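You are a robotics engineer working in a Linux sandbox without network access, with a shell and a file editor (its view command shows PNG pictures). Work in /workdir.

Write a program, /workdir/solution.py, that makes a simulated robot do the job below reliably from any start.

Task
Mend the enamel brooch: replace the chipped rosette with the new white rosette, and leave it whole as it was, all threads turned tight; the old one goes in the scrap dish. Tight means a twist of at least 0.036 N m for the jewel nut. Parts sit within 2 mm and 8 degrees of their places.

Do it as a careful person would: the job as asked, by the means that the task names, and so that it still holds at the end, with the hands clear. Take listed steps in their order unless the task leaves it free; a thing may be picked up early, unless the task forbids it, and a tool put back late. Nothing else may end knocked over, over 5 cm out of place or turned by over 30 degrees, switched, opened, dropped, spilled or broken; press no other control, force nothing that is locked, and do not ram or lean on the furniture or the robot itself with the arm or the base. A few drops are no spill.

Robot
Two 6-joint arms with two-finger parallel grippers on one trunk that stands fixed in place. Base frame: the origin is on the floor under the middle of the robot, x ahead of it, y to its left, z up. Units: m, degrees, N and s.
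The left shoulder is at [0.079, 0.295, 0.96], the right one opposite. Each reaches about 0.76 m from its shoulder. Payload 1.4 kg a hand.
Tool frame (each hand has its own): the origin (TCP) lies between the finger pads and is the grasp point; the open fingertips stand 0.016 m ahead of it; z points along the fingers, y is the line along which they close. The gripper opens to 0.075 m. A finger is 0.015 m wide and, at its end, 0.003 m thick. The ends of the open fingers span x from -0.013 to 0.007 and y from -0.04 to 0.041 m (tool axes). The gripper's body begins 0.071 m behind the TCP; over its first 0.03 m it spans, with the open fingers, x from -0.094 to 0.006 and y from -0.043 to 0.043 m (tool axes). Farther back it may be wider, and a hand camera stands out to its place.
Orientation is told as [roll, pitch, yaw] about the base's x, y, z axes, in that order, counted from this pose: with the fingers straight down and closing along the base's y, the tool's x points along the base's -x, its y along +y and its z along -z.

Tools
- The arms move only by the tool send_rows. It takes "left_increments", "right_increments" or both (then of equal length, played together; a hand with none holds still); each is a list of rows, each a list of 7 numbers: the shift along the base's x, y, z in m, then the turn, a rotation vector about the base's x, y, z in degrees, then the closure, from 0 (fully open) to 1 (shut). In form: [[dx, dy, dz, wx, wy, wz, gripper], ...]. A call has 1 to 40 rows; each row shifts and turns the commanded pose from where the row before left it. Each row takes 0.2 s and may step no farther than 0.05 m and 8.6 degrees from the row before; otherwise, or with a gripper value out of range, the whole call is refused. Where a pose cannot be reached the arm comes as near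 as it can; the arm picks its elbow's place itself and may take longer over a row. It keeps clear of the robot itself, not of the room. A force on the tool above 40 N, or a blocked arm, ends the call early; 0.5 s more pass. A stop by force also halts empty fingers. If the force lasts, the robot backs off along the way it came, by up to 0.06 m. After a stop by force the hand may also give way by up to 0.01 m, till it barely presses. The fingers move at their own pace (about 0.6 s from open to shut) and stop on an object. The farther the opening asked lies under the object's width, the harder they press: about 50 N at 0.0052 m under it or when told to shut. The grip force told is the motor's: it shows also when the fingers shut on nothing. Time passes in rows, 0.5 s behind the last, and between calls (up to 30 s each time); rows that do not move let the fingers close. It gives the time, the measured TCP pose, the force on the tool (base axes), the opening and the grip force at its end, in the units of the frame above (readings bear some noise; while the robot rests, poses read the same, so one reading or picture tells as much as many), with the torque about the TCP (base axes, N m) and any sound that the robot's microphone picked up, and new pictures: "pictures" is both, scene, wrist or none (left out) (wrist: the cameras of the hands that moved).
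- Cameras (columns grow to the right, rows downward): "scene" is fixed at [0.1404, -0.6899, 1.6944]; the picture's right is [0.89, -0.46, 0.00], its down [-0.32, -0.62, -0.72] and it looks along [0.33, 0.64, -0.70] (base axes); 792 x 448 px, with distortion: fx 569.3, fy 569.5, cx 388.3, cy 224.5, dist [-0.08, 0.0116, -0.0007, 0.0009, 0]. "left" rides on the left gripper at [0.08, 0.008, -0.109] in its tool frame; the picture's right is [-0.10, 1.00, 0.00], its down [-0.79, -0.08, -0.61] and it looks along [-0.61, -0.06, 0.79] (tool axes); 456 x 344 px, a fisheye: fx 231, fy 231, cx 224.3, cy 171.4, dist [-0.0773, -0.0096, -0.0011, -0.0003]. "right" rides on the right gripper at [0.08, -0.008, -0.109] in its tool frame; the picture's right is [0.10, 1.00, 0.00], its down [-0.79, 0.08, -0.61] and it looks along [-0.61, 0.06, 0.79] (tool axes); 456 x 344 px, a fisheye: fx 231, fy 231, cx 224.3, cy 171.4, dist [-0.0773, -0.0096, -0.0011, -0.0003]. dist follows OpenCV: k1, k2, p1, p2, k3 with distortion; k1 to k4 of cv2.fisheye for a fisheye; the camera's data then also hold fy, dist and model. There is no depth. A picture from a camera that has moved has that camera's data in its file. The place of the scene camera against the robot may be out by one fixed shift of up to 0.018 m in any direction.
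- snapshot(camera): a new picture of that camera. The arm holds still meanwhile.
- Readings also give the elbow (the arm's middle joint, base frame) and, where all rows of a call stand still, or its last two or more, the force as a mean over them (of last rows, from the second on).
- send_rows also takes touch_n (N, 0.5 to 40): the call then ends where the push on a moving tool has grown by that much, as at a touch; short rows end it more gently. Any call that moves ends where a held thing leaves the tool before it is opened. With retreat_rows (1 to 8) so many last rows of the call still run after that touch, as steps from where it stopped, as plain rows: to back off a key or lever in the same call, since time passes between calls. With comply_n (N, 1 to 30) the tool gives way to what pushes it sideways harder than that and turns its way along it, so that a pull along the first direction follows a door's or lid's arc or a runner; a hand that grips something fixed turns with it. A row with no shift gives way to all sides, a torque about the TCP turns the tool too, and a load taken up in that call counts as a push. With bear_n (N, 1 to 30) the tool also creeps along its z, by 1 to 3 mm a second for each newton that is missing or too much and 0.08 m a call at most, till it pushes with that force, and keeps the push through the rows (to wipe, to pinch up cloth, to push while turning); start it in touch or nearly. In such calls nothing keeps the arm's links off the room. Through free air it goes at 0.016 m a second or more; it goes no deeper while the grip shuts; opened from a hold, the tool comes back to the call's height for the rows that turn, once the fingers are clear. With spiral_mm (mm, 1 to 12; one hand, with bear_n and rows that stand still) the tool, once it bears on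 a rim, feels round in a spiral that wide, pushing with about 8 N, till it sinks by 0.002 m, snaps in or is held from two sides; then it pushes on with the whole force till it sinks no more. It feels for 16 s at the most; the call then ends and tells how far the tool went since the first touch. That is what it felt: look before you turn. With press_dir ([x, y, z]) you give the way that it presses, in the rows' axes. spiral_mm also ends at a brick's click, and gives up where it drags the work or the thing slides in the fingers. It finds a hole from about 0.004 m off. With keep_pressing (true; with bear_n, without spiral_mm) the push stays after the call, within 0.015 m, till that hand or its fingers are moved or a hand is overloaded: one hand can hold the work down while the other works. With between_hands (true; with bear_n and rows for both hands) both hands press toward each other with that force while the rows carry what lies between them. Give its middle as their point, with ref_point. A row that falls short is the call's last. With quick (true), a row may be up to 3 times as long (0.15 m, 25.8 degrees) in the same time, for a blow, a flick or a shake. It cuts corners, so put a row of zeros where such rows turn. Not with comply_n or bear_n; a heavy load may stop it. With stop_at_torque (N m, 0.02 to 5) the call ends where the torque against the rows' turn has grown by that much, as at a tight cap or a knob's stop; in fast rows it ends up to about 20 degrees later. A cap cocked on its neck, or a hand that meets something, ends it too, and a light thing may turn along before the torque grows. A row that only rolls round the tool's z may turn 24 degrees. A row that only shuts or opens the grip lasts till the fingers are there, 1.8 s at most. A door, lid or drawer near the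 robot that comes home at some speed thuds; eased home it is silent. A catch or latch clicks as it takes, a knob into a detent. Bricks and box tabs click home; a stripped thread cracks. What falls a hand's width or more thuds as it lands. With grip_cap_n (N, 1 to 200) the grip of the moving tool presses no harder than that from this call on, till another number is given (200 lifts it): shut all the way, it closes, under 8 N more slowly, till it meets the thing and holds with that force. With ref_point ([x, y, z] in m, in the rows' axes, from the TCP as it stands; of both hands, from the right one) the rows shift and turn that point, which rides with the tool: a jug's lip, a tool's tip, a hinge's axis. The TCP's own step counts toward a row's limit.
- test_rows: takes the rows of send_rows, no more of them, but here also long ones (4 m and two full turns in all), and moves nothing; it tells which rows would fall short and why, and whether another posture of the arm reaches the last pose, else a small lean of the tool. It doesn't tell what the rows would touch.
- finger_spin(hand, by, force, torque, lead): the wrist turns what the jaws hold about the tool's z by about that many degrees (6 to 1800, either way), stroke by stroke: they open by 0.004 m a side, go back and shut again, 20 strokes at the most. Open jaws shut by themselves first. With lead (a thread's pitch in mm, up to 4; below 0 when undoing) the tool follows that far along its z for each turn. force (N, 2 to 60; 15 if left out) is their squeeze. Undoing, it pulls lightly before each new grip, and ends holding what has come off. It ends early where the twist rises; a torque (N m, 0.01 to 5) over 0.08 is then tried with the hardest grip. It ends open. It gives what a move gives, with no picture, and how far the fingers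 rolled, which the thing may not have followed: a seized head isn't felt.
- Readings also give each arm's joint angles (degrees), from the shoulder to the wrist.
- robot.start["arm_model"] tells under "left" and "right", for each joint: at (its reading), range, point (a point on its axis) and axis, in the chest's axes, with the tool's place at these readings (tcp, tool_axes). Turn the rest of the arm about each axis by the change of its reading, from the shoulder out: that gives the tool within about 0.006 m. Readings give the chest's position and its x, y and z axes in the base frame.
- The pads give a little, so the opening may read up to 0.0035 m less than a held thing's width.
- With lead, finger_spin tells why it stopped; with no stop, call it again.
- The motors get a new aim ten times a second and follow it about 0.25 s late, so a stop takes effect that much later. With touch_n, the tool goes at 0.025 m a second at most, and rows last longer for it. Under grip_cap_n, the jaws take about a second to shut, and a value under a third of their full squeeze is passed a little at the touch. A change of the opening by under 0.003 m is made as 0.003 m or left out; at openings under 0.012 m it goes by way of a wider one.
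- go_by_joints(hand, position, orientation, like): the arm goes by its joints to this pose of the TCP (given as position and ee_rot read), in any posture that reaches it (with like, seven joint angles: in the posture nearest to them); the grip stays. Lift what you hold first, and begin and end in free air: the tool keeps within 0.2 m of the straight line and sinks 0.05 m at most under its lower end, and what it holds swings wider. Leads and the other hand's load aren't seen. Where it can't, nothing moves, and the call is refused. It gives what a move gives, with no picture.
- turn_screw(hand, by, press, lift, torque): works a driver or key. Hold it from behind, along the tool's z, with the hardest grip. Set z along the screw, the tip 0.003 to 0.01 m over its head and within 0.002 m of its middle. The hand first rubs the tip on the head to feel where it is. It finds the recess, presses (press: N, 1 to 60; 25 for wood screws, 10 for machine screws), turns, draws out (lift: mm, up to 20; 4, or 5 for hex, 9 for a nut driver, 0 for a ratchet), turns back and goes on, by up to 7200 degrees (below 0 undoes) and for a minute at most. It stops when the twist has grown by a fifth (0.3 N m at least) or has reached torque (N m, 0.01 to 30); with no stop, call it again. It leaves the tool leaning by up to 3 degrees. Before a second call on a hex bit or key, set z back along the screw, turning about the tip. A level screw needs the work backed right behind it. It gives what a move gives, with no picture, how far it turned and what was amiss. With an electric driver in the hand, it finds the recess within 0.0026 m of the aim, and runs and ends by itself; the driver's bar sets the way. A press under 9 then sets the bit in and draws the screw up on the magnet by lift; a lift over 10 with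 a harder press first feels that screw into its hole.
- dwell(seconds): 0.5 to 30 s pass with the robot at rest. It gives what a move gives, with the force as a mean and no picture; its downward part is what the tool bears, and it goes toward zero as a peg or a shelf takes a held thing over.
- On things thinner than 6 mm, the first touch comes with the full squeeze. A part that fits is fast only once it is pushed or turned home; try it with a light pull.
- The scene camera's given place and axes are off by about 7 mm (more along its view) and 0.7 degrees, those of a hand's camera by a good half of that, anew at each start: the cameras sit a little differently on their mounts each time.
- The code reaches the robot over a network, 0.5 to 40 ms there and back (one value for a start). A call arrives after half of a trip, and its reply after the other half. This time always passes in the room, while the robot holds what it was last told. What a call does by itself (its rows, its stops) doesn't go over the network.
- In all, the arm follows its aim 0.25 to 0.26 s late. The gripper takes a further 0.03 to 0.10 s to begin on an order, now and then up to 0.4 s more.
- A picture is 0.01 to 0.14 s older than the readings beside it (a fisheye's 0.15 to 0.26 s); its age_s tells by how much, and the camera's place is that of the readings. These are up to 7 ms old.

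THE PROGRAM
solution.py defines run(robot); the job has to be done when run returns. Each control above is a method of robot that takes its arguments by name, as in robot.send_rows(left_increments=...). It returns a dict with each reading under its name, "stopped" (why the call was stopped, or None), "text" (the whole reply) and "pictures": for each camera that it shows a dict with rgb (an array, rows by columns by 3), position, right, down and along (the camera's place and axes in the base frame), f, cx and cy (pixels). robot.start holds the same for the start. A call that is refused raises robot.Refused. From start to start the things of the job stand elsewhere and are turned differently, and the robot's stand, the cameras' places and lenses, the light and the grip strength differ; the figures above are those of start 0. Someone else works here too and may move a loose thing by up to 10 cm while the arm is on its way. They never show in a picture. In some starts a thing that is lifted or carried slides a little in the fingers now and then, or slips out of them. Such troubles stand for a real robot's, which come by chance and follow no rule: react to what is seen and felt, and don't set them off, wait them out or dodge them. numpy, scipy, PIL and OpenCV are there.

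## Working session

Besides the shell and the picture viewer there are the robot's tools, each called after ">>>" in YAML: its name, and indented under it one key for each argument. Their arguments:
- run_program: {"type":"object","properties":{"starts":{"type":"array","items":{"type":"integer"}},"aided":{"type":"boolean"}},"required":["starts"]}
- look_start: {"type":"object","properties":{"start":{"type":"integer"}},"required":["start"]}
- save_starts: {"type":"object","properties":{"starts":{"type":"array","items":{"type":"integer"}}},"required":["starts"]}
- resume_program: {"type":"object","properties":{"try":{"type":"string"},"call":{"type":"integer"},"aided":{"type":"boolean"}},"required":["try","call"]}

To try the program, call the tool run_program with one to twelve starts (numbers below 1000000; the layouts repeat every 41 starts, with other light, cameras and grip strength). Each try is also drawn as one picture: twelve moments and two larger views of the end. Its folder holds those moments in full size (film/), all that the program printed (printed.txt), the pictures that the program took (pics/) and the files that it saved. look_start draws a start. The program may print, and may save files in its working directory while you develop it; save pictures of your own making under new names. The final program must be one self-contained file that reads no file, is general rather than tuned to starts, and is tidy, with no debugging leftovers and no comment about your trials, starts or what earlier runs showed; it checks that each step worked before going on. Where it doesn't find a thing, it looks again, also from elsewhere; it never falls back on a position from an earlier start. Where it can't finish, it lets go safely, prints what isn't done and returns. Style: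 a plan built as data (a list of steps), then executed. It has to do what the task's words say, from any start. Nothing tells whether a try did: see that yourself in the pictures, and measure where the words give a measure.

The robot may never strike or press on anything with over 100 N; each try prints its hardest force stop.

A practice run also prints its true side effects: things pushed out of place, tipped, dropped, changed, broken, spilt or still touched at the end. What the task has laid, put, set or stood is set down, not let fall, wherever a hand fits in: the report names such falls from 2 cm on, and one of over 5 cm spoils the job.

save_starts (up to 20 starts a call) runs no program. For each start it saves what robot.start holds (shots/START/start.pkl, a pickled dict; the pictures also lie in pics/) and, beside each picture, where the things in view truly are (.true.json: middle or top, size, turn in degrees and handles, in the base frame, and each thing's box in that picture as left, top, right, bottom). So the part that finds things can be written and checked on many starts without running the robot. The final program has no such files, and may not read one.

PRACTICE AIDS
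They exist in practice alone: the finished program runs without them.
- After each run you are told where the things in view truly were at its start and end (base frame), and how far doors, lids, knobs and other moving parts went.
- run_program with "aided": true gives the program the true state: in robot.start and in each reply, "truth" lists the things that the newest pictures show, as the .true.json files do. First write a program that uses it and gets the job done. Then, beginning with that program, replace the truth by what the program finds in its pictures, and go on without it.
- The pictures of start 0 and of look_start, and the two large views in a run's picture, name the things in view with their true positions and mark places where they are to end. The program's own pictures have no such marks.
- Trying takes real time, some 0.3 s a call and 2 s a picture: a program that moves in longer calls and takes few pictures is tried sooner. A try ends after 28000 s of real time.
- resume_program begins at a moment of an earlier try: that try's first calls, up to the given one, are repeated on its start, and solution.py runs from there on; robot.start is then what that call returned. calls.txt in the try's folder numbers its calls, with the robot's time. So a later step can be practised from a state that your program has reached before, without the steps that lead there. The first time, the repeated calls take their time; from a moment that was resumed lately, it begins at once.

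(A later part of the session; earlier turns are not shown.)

```bash
cd /workdir; sed -n 1,470p src/f_job.py
```

```text
# ---------------------------------------------------------------- the hand among the things

SEAT = .027                 # height of the brooch's disc, on which the stack lies
TOP = .049                  # height of the post's end
LEAD_IN = .0016             # how far the nut goes on before its thread takes
THREAD = 2160.              # the nut's turn from there until it is tight
PITCH = .0006
SAFE = .072                 # fingertips at this height clear everything on the board
SQUEEZE = 15.               # newtons; at this grip the nut slips in the fingers at twice the twist asked for
HARD_SQUEEZE = 40.          # for undoing the tight nut
TWIST = .05                 # N m at which the nut counts as tight
PLAY = .0017                # how far the brooch may stand from the middle of its holder
AWRY = 3.5                  # how far a rosette may be turned from its place
FINGER_HALF_WIDTH = .0055
FINGER_REACH = .0018        # how far the fingers reach beyond their outline in the pictures
SEEK = [(0, 0), (0, 0), (.0011, 0), (-.0011, 0), (0, .0011), (0, -.0011)]      # aims for a hole over the post
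LEANS, ASKEW_LEANS = (0, 6, 10, 14, 18), range(-15, 66, 5)
STROKES = ((10, 90), (13, 80), (16, 70), (19, 65), (22, 60), (26, 60), (26, 45))    # lean and half the turn
CAMERA_BODY = np.array([[x, y, z] for x in (.06, .1) for y in (-.03, 0, .03) for z in (-.1, -.125)])
HOLDER = [((0, 0), .034), ((-.029, .019), .013), ((-.029, -.019), .013)]    # discs that cover block and leaves

LYING = np.array([.002, .002, .0002, .5, .5, 6])        # how far a pose may be from where it was last seen
IN_HAND = np.array([.002, .002, .0003, 1, 1, 8])
ANYWHERE = np.array([.004, .004, .0003, 1, 1, 12])


class Thing:
    def __init__(self, name, shape, level=None):
        self.name, self.shape = name, shape
        self.level = level              # its place in the brooch's stack
        self.pose = None                # on the board, as last seen
        self.lost = True                # not known to be at that pose
        self.askew = False              # leaning or lying on other things
        self.on_post = False
        self.angle = None               # of its petals on the finished brooch

    @property
    def place(self):
        return self.pose[:3, 3]

    def stand(self, T, z):
        """Notes it as standing level at height z, where T has it."""
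        self.pose, self.lost, self.askew = shift(*T[:2, 3], z) @ turn("z", yaw_of(T)), False, False

    def update(self, T):
        """Notes a small move; what stands level stays level at its height."""
        if self.askew:
            self.pose = T
        else:
            self.stand(T, self.place[2])

    def alike(self, T, spin=0.):
        """Of the poses that look like T, the one nearest to its last pose turned by `spin`."""
        change = yaw_of(T) - spin - (0 if self.pose is None else yaw_of(self.pose))
        return T @ turn("z", wrap(change, self.shape.period) - change)


def hand_points(opening):
    """Points all over both fingers and round the camera, in the tool's frame."""
    t = np.linspace(0, 1, 6)[:, None, None, None]
    points = np.vstack([(b[None, :, None] * t + b[None, None, :] * (1 - t)).reshape(-1, 3) for b in FINGER_BODIES])
    points = np.unique(points, axis=0) + [0, opening / 2, 0]
    return np.vstack([points, points * [1, -1, 1], CAMERA_BODY])


class Mender:
    def __init__(self, robot):
        self.robot, self.arm, self.picture = robot, None, None
        self.things = {thing.name: thing for thing in (
            Thing("back", BACK), Thing("chipped rosette", WHITE, 0), Thing("new rosette", WHITE, 0),
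            Thing("pink rosette", PINK, 1), Thing("yellow rosette", YELLOW, 2), Thing("jewel nut", NUT, 3),
            Thing("dish", DISH))}
        self.back, self.nut, self.dish = (self.things[name] for name in ("back", "jewel nut", "dish"))
        self.held = self.grasp = self.in_hand = None    # the thing, its pose in the tool when taken, and now
        self.unseen = 0                                 # pictures in a row that did not show it
        self.screwed = THREAD                           # how far the nut is turned on

    # -- seeing

    def cover(self, over=-1., but=()):
        """Pixels of the last picture that are covered by things higher than `over`."""
        mask = np.zeros(self.picture.hidden.shape, bool)
        for thing in self.things.values():
            T = self.arm.tool @ self.in_hand if thing is self.held else thing.pose
            if T is not None and thing not in but and T[2, 3] > over:
                mask |= self.picture.outline(self.arm.tool @ self.arm.mount, apply(T, thing.shape.corners()))
        return grow(mask, 1)

    def view(self, thing, z):
        """The last picture, with the pixels in which a thing at height z would be covered."""
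        covered = self.cover(z + (-.001 if thing is self.back else .001), [thing, self.dish])
        if z < BLOCK_HEIGHT - .004:
            covered |= self.picture.outline(self.picture.camera, BLOCK_CORNERS)
        return self.picture, covered

    def look(self):
        """Takes a picture and updates the hand's pose, the brooch and what is held."""
        picture = self.picture = self.arm.snapshot()
        picture.covered = self.cover()
        found = self.arm.register(picture)
        if not found:
            self.arm.jostled()
            found = self.arm.register(picture)
        log_look(self, found)
        if not found:
            raise Setback("the board is not where it was")
        picture.balance(MAT_POINTS)
        if self.held:
            self.see_held()
        if self.back.pose is not None:
            self.see_back()

    def see_back(self):
        """Updates the brooch's place, and tells whether it shows seated in its holder."""
        T = self.see(self.back, self.back.pose)
        if T is None or np.abs(T[:2, 3]).max() > PLAY:
            return False
        self.back.stand(T, SEAT)
        for thing in self.stack():
            thing.pose[:2, 3] = self.back.place[:2]
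        return True

    def stack(self):
        return [thing for thing in self.things.values() if thing.on_post]

    def see(self, thing, guess, sigma=LYING):
        """Where a thing shows close to a guess, or None."""
        T, share = thing.shape.fit([self.view(thing, guess[2, 3])], guess, sigma)
        log_fit(self, thing, T, share)
        return T if share > (.45 if thing.askew else .6) else None

    def follow_up(self, thing, sigma=LYING):
        """Updates a lying thing's pose, and tells whether it still shows there."""
        T = self.see(thing, thing.pose, sigma)
        if T is not None:
            thing.update(T)
        return T is not None

    def see_held(self):
        tool = self.arm.tool
        T = self.see(self.held, tool @ self.grasp, IN_HAND)
        self.unseen = self.unseen + 1 if T is None else 0
        if T is not None:
            change = untwist(inv(tool @ self.in_hand) @ T)
            self.in_hand = self.in_hand @ twist(change * (1 if np.linalg.norm(change[:3]) > .0006 else .5))
        self.held.pose = tool @ self.in_hand

    def has_slid(self):
        slide = inv(self.grasp) @ self.in_hand
        return self.unseen > 1 or np.linalg.norm(slide[:3, 3]) > .0018 or tilt_of(slide) > 4

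    def search(self, thing, refuted):
        """The likeliest pose of a part anywhere in the last picture, the post included, or None."""
        def best(fits):
            return best_of((T, share) for T, share in fits if share > .55 and shape.has_colour(picture, T)
                           and all(np.linalg.norm(T[:3, 3] - place) > .015 for place in refuted))

        picture, shape, eye = self.picture, thing.shape, self.picture.camera[:3, 3]
        rays = list(shape.likely_places(picture, self.cover(but=[thing, self.dish])))
        guesses = [shift(*(eye + ray * (z + shape.face - eye[2]) / ray[2])[:2], z)
                   for ray in rays for z in {self.support(eye + ray), 0}]
        if thing.level == len(self.stack()):
            guesses.append(shift(*self.back.place[:2], self.seat_of(thing)))
            rays.append(guesses[-1][:3, 3] + .004 * UP - eye)
        fits = [shape.fit_any_turn([self.view(thing, guess[2, 3])], guess, ANYWHERE) for guess in guesses]
        if best(fits)[1] < .85:
            guesses = [guess for ray in rays for guess in shape.likely_poses(*self.view(thing, SEAT), ray)]
            fits += [shape.fit_freely([self.view(thing, guess[2, 3])], guess) for guess in guesses]
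        log_fit(self, thing, *best(fits))
        return best(fits)[0]

    def confirm(self, thing, guess):
        """Looks at a likely pose from two more places. If all pictures agree, notes how the part lies there."""
        shape, views = thing.shape, [self.view(thing, guess[2, 3])]
        ray = guess[:3, 3] - self.picture.camera[:3, 3]
        for side in (-.06, .06):
            self.travel(next(self.lookouts(guess[:2, 3] + (0, side)), self.arm.tool))
            self.look()
            views.append(self.view(thing, guess[2, 3]))
        rough = [shape.fit_freely(views, shift(*ray * rise / ray[2]) @ guess, 8) for rise in (0, -.012, .012, .024)]
        T, share = shape.fit_freely(views, best_of(rough)[0])
        log_fit(self, thing, T, share)
        if share < .62 or tilt_of(T) > 70:
            return False
        T, on_post = thing.alike(T), thing.level == len(self.stack()) and self.is_centred(T)
        z = self.seat_of(thing) if on_post else self.support(T[:3, 3])
        thing.stand(T, z)
        if abs(T[2, 3] - z) > .003 or shape.radius * np.sin(np.radians(tilt_of(T))) > .002:
            thing.pose, thing.askew = T, True
        thing.on_post = on_post and not thing.askew
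        return True

    def seat_of(self, thing):
        """The height of a part's foot when it is on the post."""
        if thing is self.nut:
            return TOP - LEAD_IN - PITCH * np.clip(self.screwed, 0, THREAD) / 360
        return SEAT + thing.level * WHITE.height

    def is_centred(self, T, within=.002):
        return np.linalg.norm((T[:3, 3] - self.back.place)[:2]) < within

    def measure_stack(self, drag=0.):
        """Looks at the brooch from above and notes how its parts lie, expecting them turned by about `drag`."""
        self.travel(self.over_brooch(SAFE))
        self.look()
        if not self.see_back():
            raise Setback("the brooch is not to be seen in its holder")
        for thing in self.stack():
            thing.stand(thing.pose, self.seat_of(thing))
            views = [self.view(thing, thing.place[2])]
            T, share = thing.shape.fit_any_turn(views, thing.pose, LYING * [.5, .5, 1, 1, 1, 2])
            log_fit(self, thing, T, share)
            if share < .5:
                raise Setback(f"the {thing.name} is not to be seen on the brooch")
            thing.stand(thing.alike(T, drag), thing.place[2])

    def awry(self, thing):
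        """The turn that would bring a rosette back to the way it lay on the brooch."""
        return wrap(thing.angle + yaw_of(self.back.pose) - yaw_of(thing.pose))

    def support(self, point):
        """The height of what a small thing at this place lies on."""
        if np.linalg.norm(PEGS - point[:2], axis=1).min() < PEG_RADIUS:
            return PEG_HEIGHT
        if self.dish.pose is not None and (np.abs(apply(inv(self.dish.pose), point)[:2]) < DISH.half).all():
            return DISH.floor
        return 0. if (np.abs(point[:2]) < BOARD).all() else -.009

    def lookouts(self, near=(0, 0)):
        """Poses from which the board is seen well, the one nearest to a place first."""
        spots = [(min(near[0], 0) - .03, .7 * near[1], .11), (-.05, 0, .16), (-.05, -.1, .13), (-.05, .1, .13),
                 (.03, .06, .12), (.03, -.06, .12), (-.12, 0, .13)]
        for spot in map(np.array, spots):
            for lean in (0, 10, 20, 30):
                target = grip_pose(spot, self.arm.heading(spot) / 2, lean)
                if self.arm.ease([target]) > 15:
                    yield target
                    break

    def views(self, thing):
        """Offers the last picture, then new ones from one lookout after another."""
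        yield
        for target in self.lookouts((0, 0) if thing.pose is None else thing.place[:2]):
            self.travel(target)
            self.look()
            yield

    def find_board(self):
        """Finds the board anew from above."""
        for target in self.lookouts():
            self.travel(target)
            picture = self.picture = self.arm.snapshot()
            if self.arm.relocate(picture):
                picture.balance(MAT_POINTS)
                return
        raise Trouble("the brooch board is not to be seen")

    def find(self, thing):
        """Makes sure where a part is, looking from several places."""
        refuted = []
        for _ in self.views(thing):
            if not thing.lost and self.follow_up(thing):
                return
            thing.on_post, was_on_post = False, thing.on_post
            guess = self.search(thing, refuted)
            if guess is not None and self.confirm(thing, guess):
                return
            thing.on_post, refuted = was_on_post, [] if guess is None else [guess[:3, 3], *refuted[:1]]
        raise Trouble(f"the {thing.name} is not to be seen")

    def find_flat(self, thing):
        """Finds a part; one that lies askew is taken up and laid flat on the mat."""
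        self.find(thing)
        if thing.askew:
            self.take(thing)
            self.lay_down()
            self.find(thing)

    def find_dish(self):
        """Makes sure where the dish is; a faint match will do if it bears out the known place."""
        best = (None, .025)
        for _ in self.views(self.dish):
            T, score = DISH.find(self.picture, self.cover(but=[self.dish]))
            log_fit(self, self.dish, T, score)
            if .02 < score < .045 and self.dish.pose is not None and np.linalg.norm(T[:3, 3] - self.dish.place) < .012:
                return
            best = max(best, (T, score), key=lambda f: f[1])
            if score >= .045:
                break
        if best[0] is None:
            raise Trouble("the scrap dish is not to be seen")
        self.dish.pose = best[0]

    # -- choosing grips and places

    def grip_at(self, T, yaw, lean):
        """The tool's pose for gripping a thing at T, with the fingers' lowest corner level with its foot."""
        corner = -.001 if tilt_of(T) > .1 else .0002 if T[2, 3] < DISH.floor + .001 else -.0003
        height = corner + FINGER_REACH + FINGER_HALF_WIDTH * abs(np.sin(np.radians(lean)))
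        return T @ grip_pose(height * UP, yaw - yaw_of(T), lean)

    def over_brooch(self, height):
        """The tool's pose with the fingertips at this height over the post, as upright as is easy."""
        targets = [grip_pose(height * UP, 0, lean) for lean in LEANS]
        return next((target for target in targets if self.arm.ease([target]) > 22), targets[-1])

    def span(self, thing):
        """The opening with which the fingers go round a thing."""
        return np.clip(2 * thing.shape.radius + .016, .036, OPENING)

    def obstacles(self, but):
        """Middle, radius and height of cylinders that cover all on the board except the dish and one thing."""
        found = [(peg, PEG_RADIUS, PEG_HEIGHT) for peg in PEGS]
        found += [(middle, radius, SEAT) for middle, radius in HOLDER] + [((0, 0), .003, TOP)]
        return found + [(t.place[:2], t.shape.radius + .002, t.place[2] + t.shape.height) for t in self.things.values()
                        if t.pose is not None and t not in (but, self.back, self.dish, self.held)]

    def room(self, tool, opening, but):
        """How far the hand at this pose keeps from the other things on the board."""
        points = apply(tool, hand_points(opening))
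        gaps = [np.maximum(np.linalg.norm(points[:, :2] - middle, axis=1) - radius, points[:, 2] - top)
                for middle, radius, top in self.obstacles(but)]
        in_dish = apply(inv(self.dish.pose), points)
        to_rim = np.abs((np.abs(in_dish[:, :2]) - DISH.half + .003).max(1)) - .003
        gaps.append(np.maximum(to_rim, in_dish[:, 2] - DISH.height))
        return min(np.min(gaps), apply(tool, CAMERA_BODY)[:, 2].min())

    def gap_round(self, T, thing):
        """How far a thing at T keeps from all others and from the mat's border."""
        gaps = [np.linalg.norm(T[:2, 3] - middle) - radius for middle, radius, _ in self.obstacles(thing)]
        gaps.append((np.abs(apply(inv(self.dish.pose), T[:3, 3])[:2]) - DISH.half).max())
        gaps.append((MAT - np.abs(T[:2, 3])).min() + .008)
        return min(gaps) - thing.shape.radius

    def choose_grip(self, thing, goal, leans):
        """Hand yaw and lean for taking a thing between two petals each side, and for bringing it to a goal."""
        shape, choices = thing.shape, []
        step, first = (15, 0) if shape is NUT else (shape.period, yaw_of(thing.pose) + shape.period / 2 - 90)
        for yaw in wrap(first + np.arange(0, 360, step)):
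            for lean in ASKEW_LEANS if thing.askew else leans:
                tool = self.grip_at(thing.pose, yaw, lean)
                tools = [tool] + ([] if goal is None else [goal @ inv(thing.pose) @ tool])
                ease = self.arm.ease(tools + [shift(z=.04) @ t for t in tools])
                if ease > 3:
                    room = 1 if thing.on_post else self.room(tool, self.span(thing), thing)
                    room = min(room, apply(tool, hand_points(self.span(thing)))[:, 2].min() + .003)
                    awry = sum(abs(wrap(hand_yaw(t) - self.arm.heading(t[:3, 3]) / 2)) for t in tools) / len(tools)
                    steep, roll = max(abs(lean), 180 - tilt_of(tool)), np.degrees(np.arcsin(abs(tool[2, 1])))
                    cost = steep + steep ** 2 / 30 + 2 * roll + awry / 6 + max(EASY - ease, 0) ** 2 / 25
                    choices.append((cost + max(.005 - room, 0) * 6000, yaw, lean))
        if not choices:
            raise Trouble(f"the {thing.name} is out of the arm's reach")
        return min(choices)[1:]

    def free_spot(self):
        """A pose on the mat for the held thing, with room for the fingers and within easy reach.

        A thing that sits very slanted in the fingers is tipped, so that the hand need not lean too far.
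        """
        thing, R = self.held, pose(self.in_hand[:3, :3])
        lean = np.degrees(np.arcsin(-R[0, 2]))
        tip = lean - np.clip(lean, -3, 24)
        tipped = shift(z=thing.shape.radius * abs(np.sin(np.radians(tip)))) @ inv(R) @ turn("y", tip) @ R
        for spin in (0, 45, -45, 90, -90, 135, -135):
            choices = []
            for x, y in product(np.arange(-.075, .07, .015), np.arange(-.21, .211, .015)):
                spot = shift(x, y, 0) @ turn("z", yaw_of(thing.pose) + spin) @ tipped
                room = self.gap_round(spot, thing)
                room = min(room, self.room(self.carrying(spot), self.span(thing), thing)) if room > .004 else 0
                if room > .004:
                    choices.append((np.hypot(x, y) + 6 * max(.018 - room, 0), spot))
            best = (np.inf, None)
            for cost, spot in sorted(choices, key=lambda c: c[0]):
                if cost < best[0]:
                    ease = self.arm.ease([self.carrying(spot), shift(z=SAFE) @ self.carrying(spot)])
                    cost += .004 * max(EASY - ease, 0) if ease > 12 else np.inf
                    best = min(best, (cost, spot), key=lambda b: b[0])
            if best[1] is not None:
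                return best[1]
        raise Trouble(f"there is no free spot for the {thing.name}")

    def dish_spot(self):
        """The pose for the held rosette in the dish, tilted no more than the arm's reach demands."""
        thing, choices = self.held, []
        ahead = self.arm.heading(self.dish.place)
        for tilt in range(0, 31, 5):
            for yaw in range(-180, 180, 15):
                lift = DISH.floor + (thing.shape.radius + .003) * np.sin(np.radians(tilt))
                spot = shift(*self.dish.place[:2], lift) @ turn("z", ahead) @ turn("y", -tilt) @ turn("z", yaw)
                tool = self.carrying(spot)
                ease = self.arm.ease([tool, shift(z=SAFE) @ tool])
                if ease > 3:
                    room = self.room(tool, self.arm.opening + .008, thing)
                    awry = abs(wrap(hand_yaw(tool) - ahead / 2))
                    choices.append((tilt + awry / 10 + max(20 - ease, 0) + max(.008 - room, 0) * 3000, spot))
        if not choices:
            raise Trouble("the dish is out of the arm's reach")
        return min(choices, key=lambda c: c[0])[1]

    # -- moving

    def check_grip(self):
        if self.held and self.arm.opening < 1.5 * self.held.shape.radius:
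            thing, self.held = self.held, None
            thing.lost = True
            raise Setback(f"the {thing.name} slipped out of the fingers")

    def above(self, tool):
        """This pose lifted clear of all things, and drawn in a little where the arm would stretch too far."""
        tip = apply(tool, TIP)
        inward, up = -ring(np.radians(self.arm.heading(tip))), (SAFE - tip[2]) * UP
        targets = [shift(*up + way * inward) @ tool for way in np.arange(0, .03, .003)]
        return next((target for target in targets if self.arm.ease([target]) > 5), targets[0])

    def rise(self):
        if self.arm.tip[2] < SAFE - .006:
            self.arm.go(self.above(self.arm.tool), .008)
        self.check_grip()

    def withdraw(self):
        """Takes the lifted hand to the highest lookout."""
        self.arm.go(max(self.lookouts(), key=lambda target: target[2, 3], default=self.arm.tool))

    def travel(self, target):
        """Goes to a pose, over the top of everything unless it is straight above or below."""
        arm, there = self.arm, apply(target, TIP)
        if np.linalg.norm((there - arm.tip)[:2]) > .008 or abs(wrap(hand_yaw(target) - hand_yaw(arm.tool))) > 10:
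            self.rise()
            if there[2] < SAFE - .006:
                arm.go(self.above(target))
                self.check_grip()
                self.look()
        arm.go(target, .02 if there[2] > SAFE - .006 else .008)
        self.check_grip()

    def align(self, goal, across, height, watch=None, rounds=7):
        """Looks and nudges in turn until the tool is at goal(), which follows what the pictures show."""
        point = self.in_hand[:3, 3] if self.held else TIP
        for _ in range(rounds):
            self.look()
            if watch and not self.follow_up(watch) and not watch.on_post:
                watch.lost = True
                raise Setback(f"the {watch.name} is not where it was")
            log_align(self, goal(), point)
            if self.arm.is_near(goal(), across, height, point=point):
                return
            self.arm.creep(goal(), .7 * across, .7 * height, point=point, tries=4)
            self.check_grip()
        if not self.arm.is_near(goal(), 2 * across, 2 * height, 3, point):
            raise Setback("the hand does not get to its place")

    def close_on(self, thing, grip, across, height, squeeze=SQUEEZE):
        """Brings the open fingers to the pose grip() and shuts them; once more if the arm sags or starts up."""
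        arm, opening = self.arm, self.arm.opening
        for _ in range(4):
            self.align(grip, across, height, None if thing.on_post and thing is self.nut else thing)
            arm.shut(squeeze)
            arm.jostled()
            gripped = 1.65 * thing.shape.radius < arm.opening < 2 * thing.shape.radius + .002
            if gripped and abs(arm.miss(grip())[2]) < height + .0012:
                return
            log("regrip", arm.opening * 1e3, arm.miss(grip())[2] * 1e3)
            arm.set_opening(opening)
        thing.lost = True
        raise Setback(f"the fingers missed the {thing.name}")

    def hold(self, thing):
        """Notes how the thing, which still stands on its support, sits between the shut fingers."""
        self.look()
        self.follow_up(thing, LYING * [1, 1, 1, 1, 1, 2])
```

```bash
cd /workdir; sed -n 471,940p src/f_job.py
```

```text
        self.held, self.unseen, thing.on_post = thing, 0, False
        self.grasp = self.in_hand = inv(self.arm.tool) @ thing.pose

    def grip(self, thing, goal=None, leans=LEANS):
        """Takes hold of a thing that has been found."""
        arm = self.arm
        yaw, lean = self.choose_grip(thing, goal, leans)
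        log("take", thing.name, yaw, lean)
        turned = yaw_of(thing.pose)

        def grip():
            return self.grip_at(thing.pose, yaw + (yaw_of(thing.pose) - turned) * (thing is not self.nut), lean)

        hover = shift(z=thing.shape.height + .008)
        self.rise()
        arm.set_opening(self.span(thing))
        self.travel(shift(z=.004) @ hover @ grip())
        self.align(lambda: hover @ grip(), .002, .003, thing)
        arm.creep(shift(z=.002) @ grip(), .001, .001)
        self.close_on(thing, grip, *((.0015, .0018) if thing.askew else (.0009, .0007)))
        self.hold(thing)

    def take(self, thing, goal=None, leans=LEANS):
        """Grips a thing and lifts it clear."""
        self.grip(thing, goal, leans)
        if self.is_centred(thing.pose, .003):
            self.slide_to(TOP + .004)
        self.rise()

    def carrying(self, T):
        """The tool's pose at which the held thing is at T."""
        return T @ inv(self.in_hand)

    def along_post(self, z, yaw=None, aside=(0, 0)):
        """The tool's pose at which the held thing is level on the post's axis, at this height."""
        yaw = yaw_of(self.arm.tool @ self.in_hand) if yaw is None else yaw
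        return self.carrying(shift(*(self.back.place[:2] + aside), z) @ turn("z", yaw))

    def press(self, target, across, tries=3):
        """Nudges the held thing toward a tool pose, as far as it goes."""
        self.arm.creep(target, across, .0006, point=self.in_hand[:3, 3], free=False, stride=.003, tries=tries)
        self.check_grip()
        self.arm.jostled()

    def push(self, target, across=.0007, tries=3):
        self.press(target, across, tries)
        self.look()

    def slide_to(self, z):
        """Slides the held thing along the post in short stretches, keeping it centred."""
        for patience in np.linspace(.0007, .002, 8):
            now = self.held.place[2]
            if abs(z - now) < patience or now > z > TOP:
                break
            self.push(self.along_post(now + np.clip(z - now, -.008, .008)))
            log("slide", self.held.place * 1e3)

    def release(self):
        thing, self.held = self.held, None
        self.arm.set_opening(np.clip(self.arm.opening + .012, .036, OPENING))
        self.arm.jostled()
        return thing

    def set_down(self, T):
        """Lowers the held thing to the pose T until it stands, and lets go."""
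        arm = self.arm
        self.travel(shift(z=.016) @ self.carrying(T))
        self.align(lambda: shift(z=.006) @ self.carrying(T), .002, .002)
        self.press(shift(z=-.0005) @ self.carrying(T), .002)
        self.held.stand(arm.tool @ self.in_hand, self.support(T[:3, 3]))
        self.held.lost = tilt_of(T) > 8
        self.release()
        self.rise()
        self.look()

    def lay_down(self):
        self.set_down(self.free_spot())

    def offer(self, yaw, aside, above, depth):
        """Centres the held thing's hole a little above the post's end, and pushes it down by up to `depth`."""
        self.align(lambda: self.along_post(TOP + above, yaw, aside), .0005, .001)
        log("over post", aside)
        if self.has_slid():
            raise Setback(f"the {self.held.name} has slid in the fingers")
        self.push(self.along_post(TOP - depth, yaw, aside), .0006, 2)
        log("pushed", self.held.place * 1e3)

    def meet_post(self, yaw):
        """Gets the held rosette onto the end of the post."""
        self.travel(self.along_post(TOP + .02, yaw))
        for aside in SEEK:
            self.offer(yaw, aside, .002, .004)
            if self.is_centred(self.held.pose) and self.held.place[2] < TOP - .0018:
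                return
            self.arm.creep(self.along_post(TOP + .002, yaw), .001, .001, point=self.in_hand[:3, 3], free=False)
        raise Setback(f"the {self.held.name} does not go on the post")

    def turn_rosette(self, thing, lead):
        """Turns a rosette on the post to `lead` degrees short of its place; those above it go along."""
        angle = self.awry(thing) + lead
        self.grip(thing, turn("z", angle) @ thing.pose)
        thing.on_post = True
        for _ in range(int(abs(angle) / 2) + 5):
            left = self.awry(thing) + lead
            if abs(left) < 1:
                break
            self.push(self.along_post(self.seat_of(thing), yaw_of(thing.pose) + np.clip(left, -2.5, 2.5)), .0008)
        self.leave_on_post()
        for upper in self.stack()[thing.level + 1:]:
            upper.pose = upper.pose @ turn("z", angle)

    def recover(self):
        """After a setback: empties the hand, lifts it clear, and finds the board and the top of the stack again."""
        self.arm.send([self.arm.command] * 3)
        with suppress(Setback):
            self.check_grip()
        thing = self.held
        if thing:
            thing.pose = self.arm.tool @ self.in_hand
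            if thing is self.nut and self.is_centred(thing.pose, .003) and thing.place[2] < TOP + .006:
                caught = not self.comes_off()
            else:
                caught = self.is_centred(thing.pose) and thing.place[2] < TOP - .001
            if caught:
                self.leave_on_post()
        else:
            self.arm.set_opening(min(self.arm.opening + .012 * (self.arm.closure == 1), OPENING))
        self.rise()
        self.find_board()
        if self.held:
            self.lay_down()
        elif self.stack():
            self.find(self.stack()[-1])

    def leave_on_post(self):
        thing = self.release()
        thing.stand(shift(*self.back.place) @ turn("z", yaw_of(thing.pose)), self.seat_of(thing))
        thing.on_post = True

    # -- the nut

    def stroke_range(self):
        """The lean and the two hand yaws between which the nut is turned."""
        middle, nut = self.arm.heading(self.back.place), shift(z=TOP)
        for ease, (lean, half) in product((EASY - 5, 25, 12), STROKES):
            if self.arm.ease([self.grip_at(nut, yaw, lean) for yaw in middle + np.linspace(-half, half, 5)]) > ease:
                return lean, middle - half, middle + half
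        raise Trouble("the nut is out of the arm's reach")

    def grip_nut(self, yaw, lean, squeeze=SQUEEZE):
        """Swings the open fingers round the nut to this yaw and shuts them on it."""
        def grip():
            return shift(z=.0012) @ self.grip_at(self.nut.pose, yaw, lean)

        arm = self.arm
        arm.set_opening(self.span(self.nut))
        if np.linalg.norm(arm.miss(grip())[:3]) < .006:
            arm.go(grip(), free=False)
        else:
            self.travel(shift(z=.02) @ grip())
            self.align(lambda: shift(z=.014) @ grip(), .002, .003)
        self.close_on(self.nut, grip, .0012, .001, squeeze)

    def turn_nut(self, angle, rise=0., **options):
        """Turns the gripped nut about the post. Tells whether a rising twist ended the turn."""
        arm, axis, before = self.arm, shift(*self.back.place), hand_yaw(self.arm.tool)
        target = shift(z=rise) @ axis @ turn("z", angle) @ inv(axis) @ arm.tool
        try:
            arm.go(target, free=False, point=apply(inv(arm.tool), self.nut.place), **options)
            resists = False
        except Stopped as stop:
            resists = "torque" in str(stop)
            if not resists:
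                raise
        arm.jostled()
        gone = angle / 2 + wrap(hand_yaw(arm.tool) - before - angle / 2)
        self.screwed -= gone
        self.nut.pose[2, 3] = self.seat_of(self.nut)
        log_turn(self, angle, gone)
        return resists

    def pulls_free(self):
        """Pulls the held nut up a little and tells whether the brooch stayed behind."""
        rosette = self.things["pink rosette"]
        seat, foot = self.seat_of(rosette), self.seat_of(self.nut)
        spin, face = turn("z", yaw_of(rosette.pose)), rosette.shape.face * UP
        for lift, doubt in ((.0045, .0008), (.0065, 0)):
            self.push(self.along_post(foot + lift), .001)
            guesses = shift(z=seat) @ spin, shift(*self.nut.place + (seat - foot) * UP) @ spin
            views, eye = [self.view(rosette, seat)], self.picture.camera[:3, 3]
            T, share = best_of(rosette.shape.fit_any_turn(views, guess, ANYWHERE) for guess in guesses)
            sight = unit(apply(T, face) - eye)
            staying, hanging = (np.linalg.norm(np.cross(sight, apply(guess, face) - eye)) for guess in guesses)
            log("pull", (self.nut.place[2] - foot) * 1e3, staying * 1e3, hanging * 1e3, share)
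            if share < .5 or hanging < staying - doubt:
                return False
        return self.nut.place[2] > TOP + .001

    def comes_off(self):
        """Tells whether the held nut is free of the thread. If not, it is back at its height on the post."""
        foot = self.seat_of(self.nut)
        for _ in range(3):
            if self.pulls_free():
                return True
            self.slide_to(foot)
            T = self.see(self.nut, shift(*self.back.place[:2], foot))
            if T is not None and self.is_centred(T):
                break
        return False

    def unscrew(self):
        """Turns the nut until it comes away in the fingers."""
        lean, low, high = self.stroke_range()
        stroke, middle = high - low, (high + low) / 2
        log("strokes", lean, low, high)
        while self.screwed > .6 * stroke:
            left = self.screwed - stroke / 2
            angle = left / np.ceil(left / stroke)
            self.grip_nut(middle - angle / 2, lean, HARD_SQUEEZE if self.screwed > THREAD - 90 else SQUEEZE)
            self.turn_nut(angle)
        for _ in range(12):
            inward = stroke / 3 * (self.screwed <= 0)       # a nut that was pressed back has to take anew
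            self.grip_nut(low + inward, lean)
            self.hold(self.nut)
            if inward:
                self.turn_nut(-inward)
            self.turn_nut(stroke, .0005)
            if self.comes_off():
                self.screwed = 0.
                return self.rise()
            self.leave_on_post()
        raise Trouble("the nut does not come off")

    def start_nut(self):
        """Takes the nut, sets it on the post and turns it until its thread holds."""
        lean, low, high = self.stroke_range()
        self.take(self.nut, leans=[lean])
        start = np.clip(0, low + 110, high)
        for aside in SEEK:
            yaw = yaw_of(self.nut.pose) + wrap(start - hand_yaw(self.arm.tool))
            self.travel(self.along_post(TOP + .02, yaw))
            self.screwed = 0.
            self.offer(yaw, aside, .0035, LEAD_IN + .001)
            self.turn_nut(low - start, -.001)
            if not self.comes_off():
                return self.leave_on_post()
        raise Setback("the nut's thread does not take")

    def run_down(self):
        """Turns the nut on until, gripped anew, it resists at once with the twist that counts as tight."""
        lean, low, high = self.stroke_range()
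        resisted = False
        while self.screwed < 2 * THREAD:
            before = self.screwed
            feel = {"stop_at_torque": TWIST} if before > THREAD - 600 else {}
            self.grip_nut(high, lean, SQUEEZE * (1.7 if before > THREAD + 300 else 1))
            resists = self.turn_nut(low - high, -.0005, **feel)
            log("tight?", resists, self.screwed)
            if resisted and resists and self.screwed - before < 45:
                self.screwed = THREAD
                return self.arm.set_opening(self.span(self.nut))
            resisted = resists
        raise Trouble("the nut does not get tight")

    def loosen(self):
        lean, low, high = self.stroke_range()
        self.grip_nut((low + high) / 2 - 40, lean, HARD_SQUEEZE)
        self.turn_nut(80)
        self.arm.set_opening(self.span(self.nut))

    # -- the steps

    def choose_arm(self):
        """Finds the board, in the first pictures or from further places, and parks the arm that is farther off."""
        left, right = arms = [Arm(self.robot, side) for side in ("left", "right")]
        for seer, other, y in ((right, left, None), (left, right, None), (right, left, -.05), (right, left, -.3),
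                               (left, right, .05), (left, right, .3)):
            if y is None:
                picture = seer.finger_pictures[0]
                picture.hide_hand(seer.mount, 8)
            else:
                other.park()
                seer.hover(.36, y)
                picture = seer.snapshot()
            if seer.find_board(picture):
                board = inv(seer.base)
                arm, idle = sorted(arms, key=lambda a: np.linalg.norm(a.pivots[0] - board[:3, 3]))
                idle.park()
                arm.start_tracking(inv(board))
                self.arm = arm
                return
        raise Trouble("the brooch board is not to be seen")

    def survey(self):
        """Measures the camera's place on the hand, the brooch as it is, and the loose things."""
        arm = self.arm
        self.withdraw()
        arm.calibrate()
        self.find_board()
        self.back.pose = shift(z=SEAT)
        for name in ("chipped rosette", "pink rosette", "yellow rosette", "jewel nut"):
            self.things[name].stand(np.eye(4), self.seat_of(self.things[name]))
            self.things[name].on_post = True
        for opening, height in ((.03, .09), (.05, SAFE)):
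            arm.set_opening(opening)
            self.travel(self.over_brooch(height))
            arm.calibrate()
        self.measure_stack()
        for thing in self.stack():
            thing.angle = yaw_of(thing.pose) - yaw_of(self.back.pose)
        new, old = self.things["new rosette"], self.things["chipped rosette"]
        self.find(new)
        new.angle = yaw_of(new.alike(old.pose)) - yaw_of(self.back.pose)
        self.find_dish()

    def lift_off(self, thing):
        if thing is self.nut:
            self.unscrew()
        else:
            if thing.on_post:
                self.measure_stack(5)
            self.take(thing)

    def lay_aside(self, name):
        thing = self.things[name]
        if not thing.on_post:
            self.find_flat(thing)
        if thing.on_post:
            self.lift_off(thing)
            self.lay_down()
            self.find_flat(thing)
        if thing.on_post:
            raise Setback(f"the {name} is still on the post")

    def scrap(self, name):
        thing = self.things[name]
        if not thing.on_post:
            self.find(thing)
        if not self.in_dish(thing):
            if thing.askew:
                self.find_flat(thing)
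            self.find_dish()
            self.lift_off(thing)
            for _ in range(3):
                was = self.dish.place
                self.travel(shift(z=SAFE) @ self.carrying(self.dish_spot()))
                self.look()
                self.find_dish()
                if np.linalg.norm(self.dish.place - was) < .012:
                    break
            self.set_down(self.dish_spot())
        self.find(thing)
        self.find_dish()
        if not self.in_dish(thing):
            raise Setback(f"the {name} is not in the dish")

    def in_dish(self, thing):
        return (np.abs(apply(inv(self.dish.pose), thing.place)[:2]) < DISH.half - .02).all()

    def thread_on(self, name):
        """Lays a rosette on the post, a little short of its place, as the nut will drag it along."""
        thing = self.things[name]
        self.find_flat(thing)
        if not thing.on_post:
            yaw = yaw_of(thing.pose) + self.awry(thing) + 4 + thing.level
            self.take(thing, shift(z=self.seat_of(thing)) @ turn("z", yaw))
            self.meet_post(yaw)
            self.slide_to(self.seat_of(thing))
            self.leave_on_post()
            self.rise()
            self.look()
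        thing.on_post = self.follow_up(thing) and self.is_centred(thing.pose)
        log("laid", thing.on_post, (thing.place - self.back.place) * 1e3, self.awry(thing))
        if not thing.on_post:
            thing.lost = True
            raise Setback(f"the {name} does not sit on the post")

    def screw_on(self, name):
        self.find_flat(self.nut)
        if not self.nut.on_post:
            self.start_nut()
            self.measure_stack(10)

    def tighten(self, name):
        """Turns the nut tight. Where that drags rosettes round, eases it off again and turns them back."""
        self.screw_on(name)
        rosettes = self.stack()[:-1]
        for _ in range(5):
            self.run_down()
            self.measure_stack()
            log("awry", np.array([self.awry(thing) for thing in rosettes]))
            if all(abs(self.awry(thing)) < AWRY for thing in rosettes):
                return
            self.loosen()
            self.measure_stack()
            log("awry loose", np.array([self.awry(thing) for thing in rosettes]))
            for thing in rosettes:
                if abs(self.awry(thing) + 1.5) > 1.7:
                    self.turn_rosette(thing, 1.5)
                    self.measure_stack()
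                    log("awry turned", np.array([self.awry(thing) for thing in rosettes]))
        self.run_down()

    def inspect(self):
        self.measure_stack()
        self.withdraw()
        for thing in self.stack():
            if not self.is_centred(thing.pose) or thing is not self.nut and abs(self.awry(thing)) > 2 * AWRY:
                raise Setback(f"the {thing.name} is not in its place")

    # -- running the steps

    def carry_out(self, action, *arguments):
        """Does one step, starting it afresh after each setback."""
        for attempt in range(ATTEMPTS):
            try:
                if attempt and self.arm:
                    self.recover()
                return action(self, *arguments)
            except Setback as setback:
                reason = str(setback)
                print(f"Setback: {reason}")
        raise Trouble(reason)

    def give_up(self):
        """Sets down what is held, by feel if it cannot be done by sight, and lifts the hand clear."""
        with suppress(Trouble, self.robot.Refused):
            self.recover()
        if self.held:
            with suppress(Trouble, self.robot.Refused):
                self.arm.go(shift(z=-self.arm.tip[2]) @ self.arm.tool, .004, free=False, touch_n=8)
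        with suppress(Trouble, self.robot.Refused):
            self.release()
            self.rise()


ATTEMPTS = 6
PLAN = [
    ("find the board", Mender.choose_arm),
    ("measure the brooch and find the new rosette and the dish", Mender.survey),
    ("unscrew the jewel nut and lay it aside", Mender.lay_aside, "jewel nut"),
    ("lay the yellow rosette aside", Mender.lay_aside, "yellow rosette"),
    ("lay the pink rosette aside", Mender.lay_aside, "pink rosette"),
    ("put the chipped rosette in the scrap dish", Mender.scrap, "chipped rosette"),
    ("put the new rosette on the post", Mender.thread_on, "new rosette"),
    ("put the pink rosette on the post", Mender.thread_on, "pink rosette"),
    ("put the yellow rosette on the post", Mender.thread_on, "yellow rosette"),
    ("start the jewel nut on its thread", Mender.screw_on, "jewel nut"),
    ("turn the jewel nut tight", Mender.tighten, "jewel nut"),
    ("check the brooch and take the hand clear", Mender.inspect),
]


def run(robot):
    mender = Mender(robot)
    for index, (_, *step) in enumerate(PLAN):
        try:
            mender.carry_out(*step)
        except (Trouble, robot.Refused) as trouble:
            if mender.arm:
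                mender.give_up()
            print(f"Stopped, as {trouble}. Not done: " + "; ".join(title for title, *_ in PLAN[index:]) + ".")
            return
    print("The brooch is mended.")
```

```bash
cd /workdir; cat src/z_dev.py; cat sm.sh seg.sh; cat ex/e5.py; ls runs | tail -30
```

```text
# ---- development only
import pickle as _pickle, time as _time, traceback as _tb, os as _os, copy as _copy
import builtins as _b
_DEV = [None]
def print(*a, **k):
    if _DEV[0]: _b.print(*a, file=_DEV[0], **k); _DEV[0].flush()
    if not _DEV[0] or str(a[0]).startswith(('Setback', 'Stopped', 'The brooch', 'real')): _b.print(*a, **k)
class Logged:
    def __init__(s, robot):
        s._r = robot; s.Refused = robot.Refused; s.old = []
        if globals().get('RESUME'):
            s.old = _pickle.load(open('/workdir/runs/%s/log.pkl' % RESUME[0], 'rb'))[:RESUME[1] + 1]
        s.start = s.old[0][2] if s.old else robot.start
        s.log = [('start', None, s.start)]; s.last = s.start
    def __getattr__(s, name):
        def f(**k):
            if len(s.log) < len(s.old):
                n, kk, o = s.old[len(s.log)]
                assert n == name, ('replay differs', len(s.log), n, name)
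                if kk != k: print('REPLAY ARGS DIFFER', len(s.log))
                s.log.append((n, kk, o)); s.last = o
                if len(s.log) == len(s.old): print('---- live from here')
                if isinstance(o, str): raise s.Refused(o)
                return o
            try: o = getattr(s._r, name)(**k)
            except s.Refused as e:
                s.log.append((name, k, str(e))); print('REFUSED', e); raise
            if o.get('stopped'): print(len(s.log), 'STOPPED', o['stopped'])
            for l in o['text'].split('\n'):
                if l and not l.startswith(('left', 'right', 'chest', 'time', 'picture')) and name != 'snapshot': print('   TEXT', len(s.log), l[:200])
            s.log.append((name, k, o)); s.last = o
            return o
        return f
NOTES = []; STATES = {}
class Until(Exception): pass
def until(n):
    if len(ROBOT.log) - 1 >= n: raise Until
def mark(*a, **k): NOTES.append((len(ROBOT.log) - 1, a, k))
def tr(*names):
    o = [o for _, _, o in ROBOT.log if isinstance(o, dict) and o.get('truth')]
    if not o: return ''
    b = np.array([t for t in ROBOT.start['truth'] if t['name'] == 'brooch board'][0]['centre']) - [0, 0, .007]
    return ' | '.join('%s %s y%d t%s' % (t['name'].split()[-1 if t['name'].startswith(('brooch', 'scrap')) else 0], np.round((t['centre'] - b) * 1e3).astype(int), t.get('yaw'), t.get('tilt'))
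                      for n in names for t in o[-1]['truth'] if t['name'].startswith(n) and 'centre' in t)
def log(*a):
    if 'ROBOT' in globals(): print(len(ROBOT.log) - 1, *[np.round(x, 2) if isinstance(x, (float, tuple)) else x for x in a], '\n      ' + tr(*WATCH) if a[0] in ('=====', 'pushed', 'slide', 'pull', 'over post', 'laid', 'RECOVER', 'tight?', 'awry', 'awry loose', 'awry turned') and tr(*WATCH) else '')
WATCH = ('jewel', 'yellow', 'pink', 'chipped', 'new', 'brooch back', 'brooch board', 'scrap')
def log_look(m, ok):
    a, p = m.arm, m.picture
    mark('look', camera=p.camera, mount=a.mount, tag='', things={k: None if t.pose is None else t.pose.copy() for k, t in m.things.items()}, held=m.held and m.held.name)
    log('look', ok, '%.2f' % p.share, 'tip', a.tip * 1e3, 'tilt %.1f yaw %.1f open %.1f' % (180 - tilt_of(a.tool), hand_yaw(a.tool), a.opening * 1e3), 'jump', p.jump[:3] * 1e3 if ok else '')
def log_fit(m, t, T, share):
    if T is not None: log('     fit', t.name, T[:3, 3] * 1e3, 'yaw %.1f tilt %.1f share %.3f' % (yaw_of(T), tilt_of(T), share), *(('in hand', (apply(inv(m.arm.tool), T[:3, 3]) - TIP) * 1e3) if t is m.held else ()))
def log_align(m, T, point): log('     miss', m.arm.miss(T, point) * [1e3, 1e3, 1e3, 1, 1, 1])
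def log_turn(m, angle, gone):
    a = m.arm; r = a.reading; s = a.side
    log('TURN %.1f gone %.1f screwed %.0f' % (angle, gone, m.screwed), 'tip', a.tip * 1e3, 'F', np.array(r[s + '_ft_force']), 'T', np.array(r[s + '_wrist_torque']), 'open %.1f grip %.1f' % (a.opening * 1e3, r[s + '_grip_force']), 'cmd-q', a.command - a.bias - a.q, r['stopped'])
def _dump(m):
    plain = lambda o, skip: {k: _copy.deepcopy(v) for k, v in o.__dict__.items() if k not in skip}
    return dict(m=plain(m, ('robot', 'arm', 'things', 'back', 'nut', 'dish', 'held', 'picture')), held=m.held and m.held.name,
                arm=plain(m.arm, ('robot', 'finger_pictures')), things={k: plain(t, ('shape',)) for k, t in m.things.items()},
                picture=m.picture and plain(m.picture, ()))
def _load(m, s):
    m.__dict__.update(s['m']); m.held = s['held'] and m.things[s['held']]
    m.arm = Arm(m.robot, s['arm']['side']); m.arm.__dict__.update(s['arm'])
    for k, t in s['things'].items(): m.things[k].__dict__.update(t)
    if s['picture']: m.picture = Picture.__new__(Picture); m.picture.__dict__.update(s['picture'])
_carry, _recover, _count = Mender.carry_out, Mender.recover, [0]
def _carry_out(m, action, *a):
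    i = _count[0]; _count[0] += 1
    if globals().get('JUMP'):
        S = _pickle.load(open('/workdir/runs/%s/states.pkl' % JUMP[0], 'rb'))[JUMP[1]]
        if i < S['index']: return
        if i == S['index']:
            ROBOT.log = _pickle.load(open('/workdir/runs/%s/log.pkl' % JUMP[0], 'rb'))[:JUMP[1] + 1]; ROBOT.start = ROBOT.log[0][2]; _load(m, S)
            if globals().get('EXPERIMENT'): EXPERIMENT(m); raise Until
    if m.arm: STATES[len(ROBOT.log) - 1] = dict(_dump(m), index=i)
    log('=====', action.__name__, *a)
    if globals().get('LAST') is not None and i > LAST: raise Until
    return _carry(m, action, *a)
def _rec(m):
    log('RECOVER'); _recover(m)
Mender.carry_out, Mender.recover = _carry_out, _rec
_run = run
def run(robot):
    global ROBOT
    _DEV[0] = open('dev.txt', 'w'); ROBOT = Logged(robot); t = _time.time()
    np.set_printoptions(precision=2, suppress=True, linewidth=200)
    try: _run(ROBOT)
    except Until: pass
    finally:
        _pickle.dump(ROBOT.log, open('log.pkl', 'wb')); _pickle.dump(NOTES, open('notes.pkl', 'wb')); _pickle.dump(STATES, open('states.pkl', 'wb'))
        print('real', round(_time.time() - t), 'cpu', round(_time.process_time()), 'calls', len(ROBOT.log))
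#!/bin/bash
# sm.sh RUNNUMBER [pattern]
for d in /workdir/runs/$1_start*; do echo "#### $(basename $d)"; grep -E "${2:-=====|Setback|touch|strokes|pull|take|STOPPED|Stopped|mended|laid|tight|awry|real|Error|pushed}" $(ls $d/dev.txt $d/printed.txt 2>/dev/null | head -1) | grep -v "^      " | sed -e 's/ \+/ /g' -e 's/===== /=/' | cut -c1-${3:-90} | tr '\n' ';'; echo; done
#!/bin/bash
# seg.sh RUN from to [grep -v pattern]
awk -v a=$2 -v b=$3 '{ if ($1 ~ /^[0-9]+$/) n=$1; if (n>=a && n<=b) print }' $(ls /workdir/runs/$1/dev.txt /workdir/runs/$1/printed.txt 2>/dev/null | head -1) | grep -vE "${4:-XXXX}" | sed -E -e 's/ +/ /g' -e 's/\[ /[/g' -e 's/ \| board.*//' | cut -c1-${5:-150}

# experiment: the hand lets go of carried rosettes at odd places, to practise the recovery
_travel, _state = Mender.travel, {}
def _drop_travel(m, target):
    a = m.arm
    rng = _state.setdefault('rng', np.random.default_rng(int(a.robot.start['pictures']['left']['rgb'].sum())))
    t = m.held
    if t and t.shape is WHITE and not t.askew and _state.setdefault(t.name, 0) < (2 if t.name.startswith('new') else 1):
        _state[t.name] += 1
        r = rng.uniform(.008, .05); xy = r * ring(rng.uniform(0, 6.28))[:2]
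        if t.name.startswith('new') and _state[t.name] == 1 and rng.random() < .5: xy = t.place[:2] + rng.uniform(.012, .022) * ring(rng.uniform(0, 6.28))[:2]; z = .03
        else: z = .06
        m.rise()
        _travel(m, m.carrying(shift(*xy, z) @ turn('z', yaw_of(a.tool @ m.in_hand))))
        a.set_opening(OPENING); m.robot.dwell(seconds=1.); a.shut(SQUEEZE) if z > .05 else a.set_opening(.07)
        m.held = None; t.lost = True
        log('EXP drop', t.name, xy * 1e3)
        raise Setback('test drop')
    _travel(m, target)
Mender.travel = _drop_travel
def _short(m):
    for name in ('jewel nut', 'yellow rosette', 'pink rosette'): pass
LAST = 6
033_start140
034_start128
035_start125
035_start127
035_start128
035_start130
035_start131
035_start132
035_start134
035_start137
036_start106
036_start113
036_start123
036_start125
036_start126
036_start127
036_start128
036_start130
036_start132
036_start137
037_start106
037_start113
037_start123
037_start125
037_start128
037_start132
037_start133
037_start135
037_start137
037_start140
```

```bash
cd /workdir; cat solution.py | head -60; sed -n 468,480p runs/037_start125/calls.txt | cut -c1-400; ./seg.sh 037_start125 455 480
```

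```text
def run(robot):
    rows=[[0.0042, -0.0039, 0.0215, -1.0763, -1.2799, -0.1379, 1.0], [-0.0002, -0.0, 0.0032, -0.0012, 0.0041, -0.0144, 1.0], [-0.0003, -0.0, 0.0047, -0.0023, 0.0067, -0.0239, 1.0], [-0.0004, -0.0, 0.0066, -0.0024, 0.0085, -0.0292, 1.0], [-0.0004, -0.0, 0.0082, -0.0012, 0.0092, -0.0288, 1.0], [-0.0005, 0.0001, 0.009, 0.0006, 0.0085, -0.023, 1.0], [-0.0004, 0.0002, 0.0091, 0.0027, 0.0068, -0.0131, 1.0], [-0.0003, 0.0002, 0.0081, 0.0046, 0.0043, -0.002, 1.0], [-0.0002, 0.0003, 0.0066, 0.0058, 0.0018, 0.0074, 1.0], [-0.0002, 0.0002, 0.0044, 0.0257, 0.0252, 0.0128, 1.0], [-0.0013, 0.0012, -0.0048, 0.5727, 0.7169, 0.0123, 1.0], [-0.0005, 0.0004, -0.0005, 0.1978, 0.2462, 0.0065, 1.0], [0.0, 0.0, -0.0, 0.0, 0.0, 0.0, 1.0], [-0.0003, 0.0006, -0.0076, 0.2267, 0.2752, 0.0243, 1.0]]
    o=robot.send_rows(left_increments=[[0,0,0,0,0,0,1.]]*3,grip_cap_n=45)
    print(o['left_gripper_width'],o['left_grip_force'])
    o=robot.send_rows(left_increments=rows)
    print(o['stopped'],o['left_gripper_width'],o['left_grip_force'],o['left_position'])
    for k in range(6):
        if o['stopped']: break
        o=robot.send_rows(left_increments=[[0,0,.008*(-1)**k,0,0,0,1.]]*4)
        print(o['stopped'],o['left_gripper_width'],o['left_grip_force'])
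468 679.0 s snapshot
469 680.0 s send_rows
470 680.0 s snapshot
471 682.8 s send_rows
472 682.8 s snapshot
473 685.5 s send_rows
474 686.2 s go_by_joints
475 687.3 s send_rows
476 688.4 s send_rows
477 690.0 s send_rows
478 692.7 s send_rows
479 692.7 s snapshot
480 695.2 s send_rows
456 look True 0.99 tip [60.44 -59.2 71.34] tilt 23.5 yaw -58.6 open 64.6 jump [-0.29 0.31 -1.05] 
456 fit back [0.45 0.76 26.99] yaw -1.4 tilt 0.0 share 1.000 
456 fit new rosette [59.73 -58.32 0. ] yaw 8.9 tilt 0.2 share 0.847 
456 take new rosette -13.65 18 
459 look True 1.00 tip [60.67 -58.13 72.29] tilt 18.2 yaw -13.7 open 74.5 jump [0.04 -2.55 0.71] 
459 fit back [0.45 0.76 27. ] yaw -1.4 tilt 0.0 share 0.000 
461 look True 0.75 tip [60.62 -57.6 21.35] tilt 17.9 yaw -13.7 open 74.5 jump [0.19 0.23 1.37] 
461 fit back [0.55 -0.04 26.94] yaw -2.3 tilt 0.3 share 0.933 
461 fit new rosette [60.15 -58.37 -0.02] yaw 8.2 tilt 0.0 share 0.889 
461 miss [-0.47 -0.77 -4.05 -0.23 -0.03 -0.66] 
464 look True 1.00 tip [60.19 -59.77 18.14] tilt 17.7 yaw -14.3 open 74.5 jump [-0.39 -1.01 -0.7 ] 
464 fit back [0.3 -0.42 26.94] yaw -2.3 tilt 0.2 share 0.967 
464 fit new rosette [60.08 -59.2 -0.02] yaw 8.7 tilt 0.4 share 0.833 
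464 miss [-0.11 0.56 -0.84 -0. -0.32 0.43] 
468 look True 1.00 tip [60.72 -59.79 5.43] tilt 17.3 yaw -13.9 open 74.5 jump [-0.01 -0.6 0. ] 
468 fit back [0.55 -0.28 26.93] yaw -2.4 tilt 0.3 share 0.909 
468 fit new rosette [60.33 -58.83 -0.05] yaw 8.4 tilt 0.2 share 0.819 
468 miss [-0.39 0.95 -1.73 -0.16 -0.66 -0.2 ] 
470 look True 1.00 tip [60.46 -58.8 3.65] tilt 17.2 yaw -14.3 open 74.5 jump [0.07 -0.08 0.17] 
470 fit back [0.54 -0.38 26.92] yaw -2.5 tilt 0.3 share 0.882 
470 fit new rosette [60. -58.67 -0. ] yaw 8.5 tilt 0.2 share 0.861 
470 miss [-0.47 0.13 0.05 -0.49 -0.73 0.2 ] 
472 look True 1.00 tip [60.61 -59.01 4.03] tilt 17.2 yaw -14.3 open 53.2 jump [-0.23 -0.01 -0.29] 
472 fit back [0.61 -0.37 26.92] yaw -2.4 tilt 0.3 share 0.882 
472 fit new rosette [60.82 -59.02 -0.02] yaw 9.2 tilt 0.4 share 0.891 
473 STOPPED stopped in row 9 (left hand): the held thing left the tool; the commanded pose is now the measured one
 TEXT 473 stopped in row 9 (left hand): the held thing left the tool; the commanded pose is now the measured one
Setback: stopped in row 9 (left hand): the held thing left the tool; the commanded pose is now the measured one
474 RECOVER 
 jewel [44 45 6] y28 t0 | yellow [-75 -59 3] y-90 t0 | pink [-76 31 3] y-91 t0 | chipped [16 -153 7] y-33 t0 | new [53 -50 3] y-61 t0 | back [-11 0 32
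```

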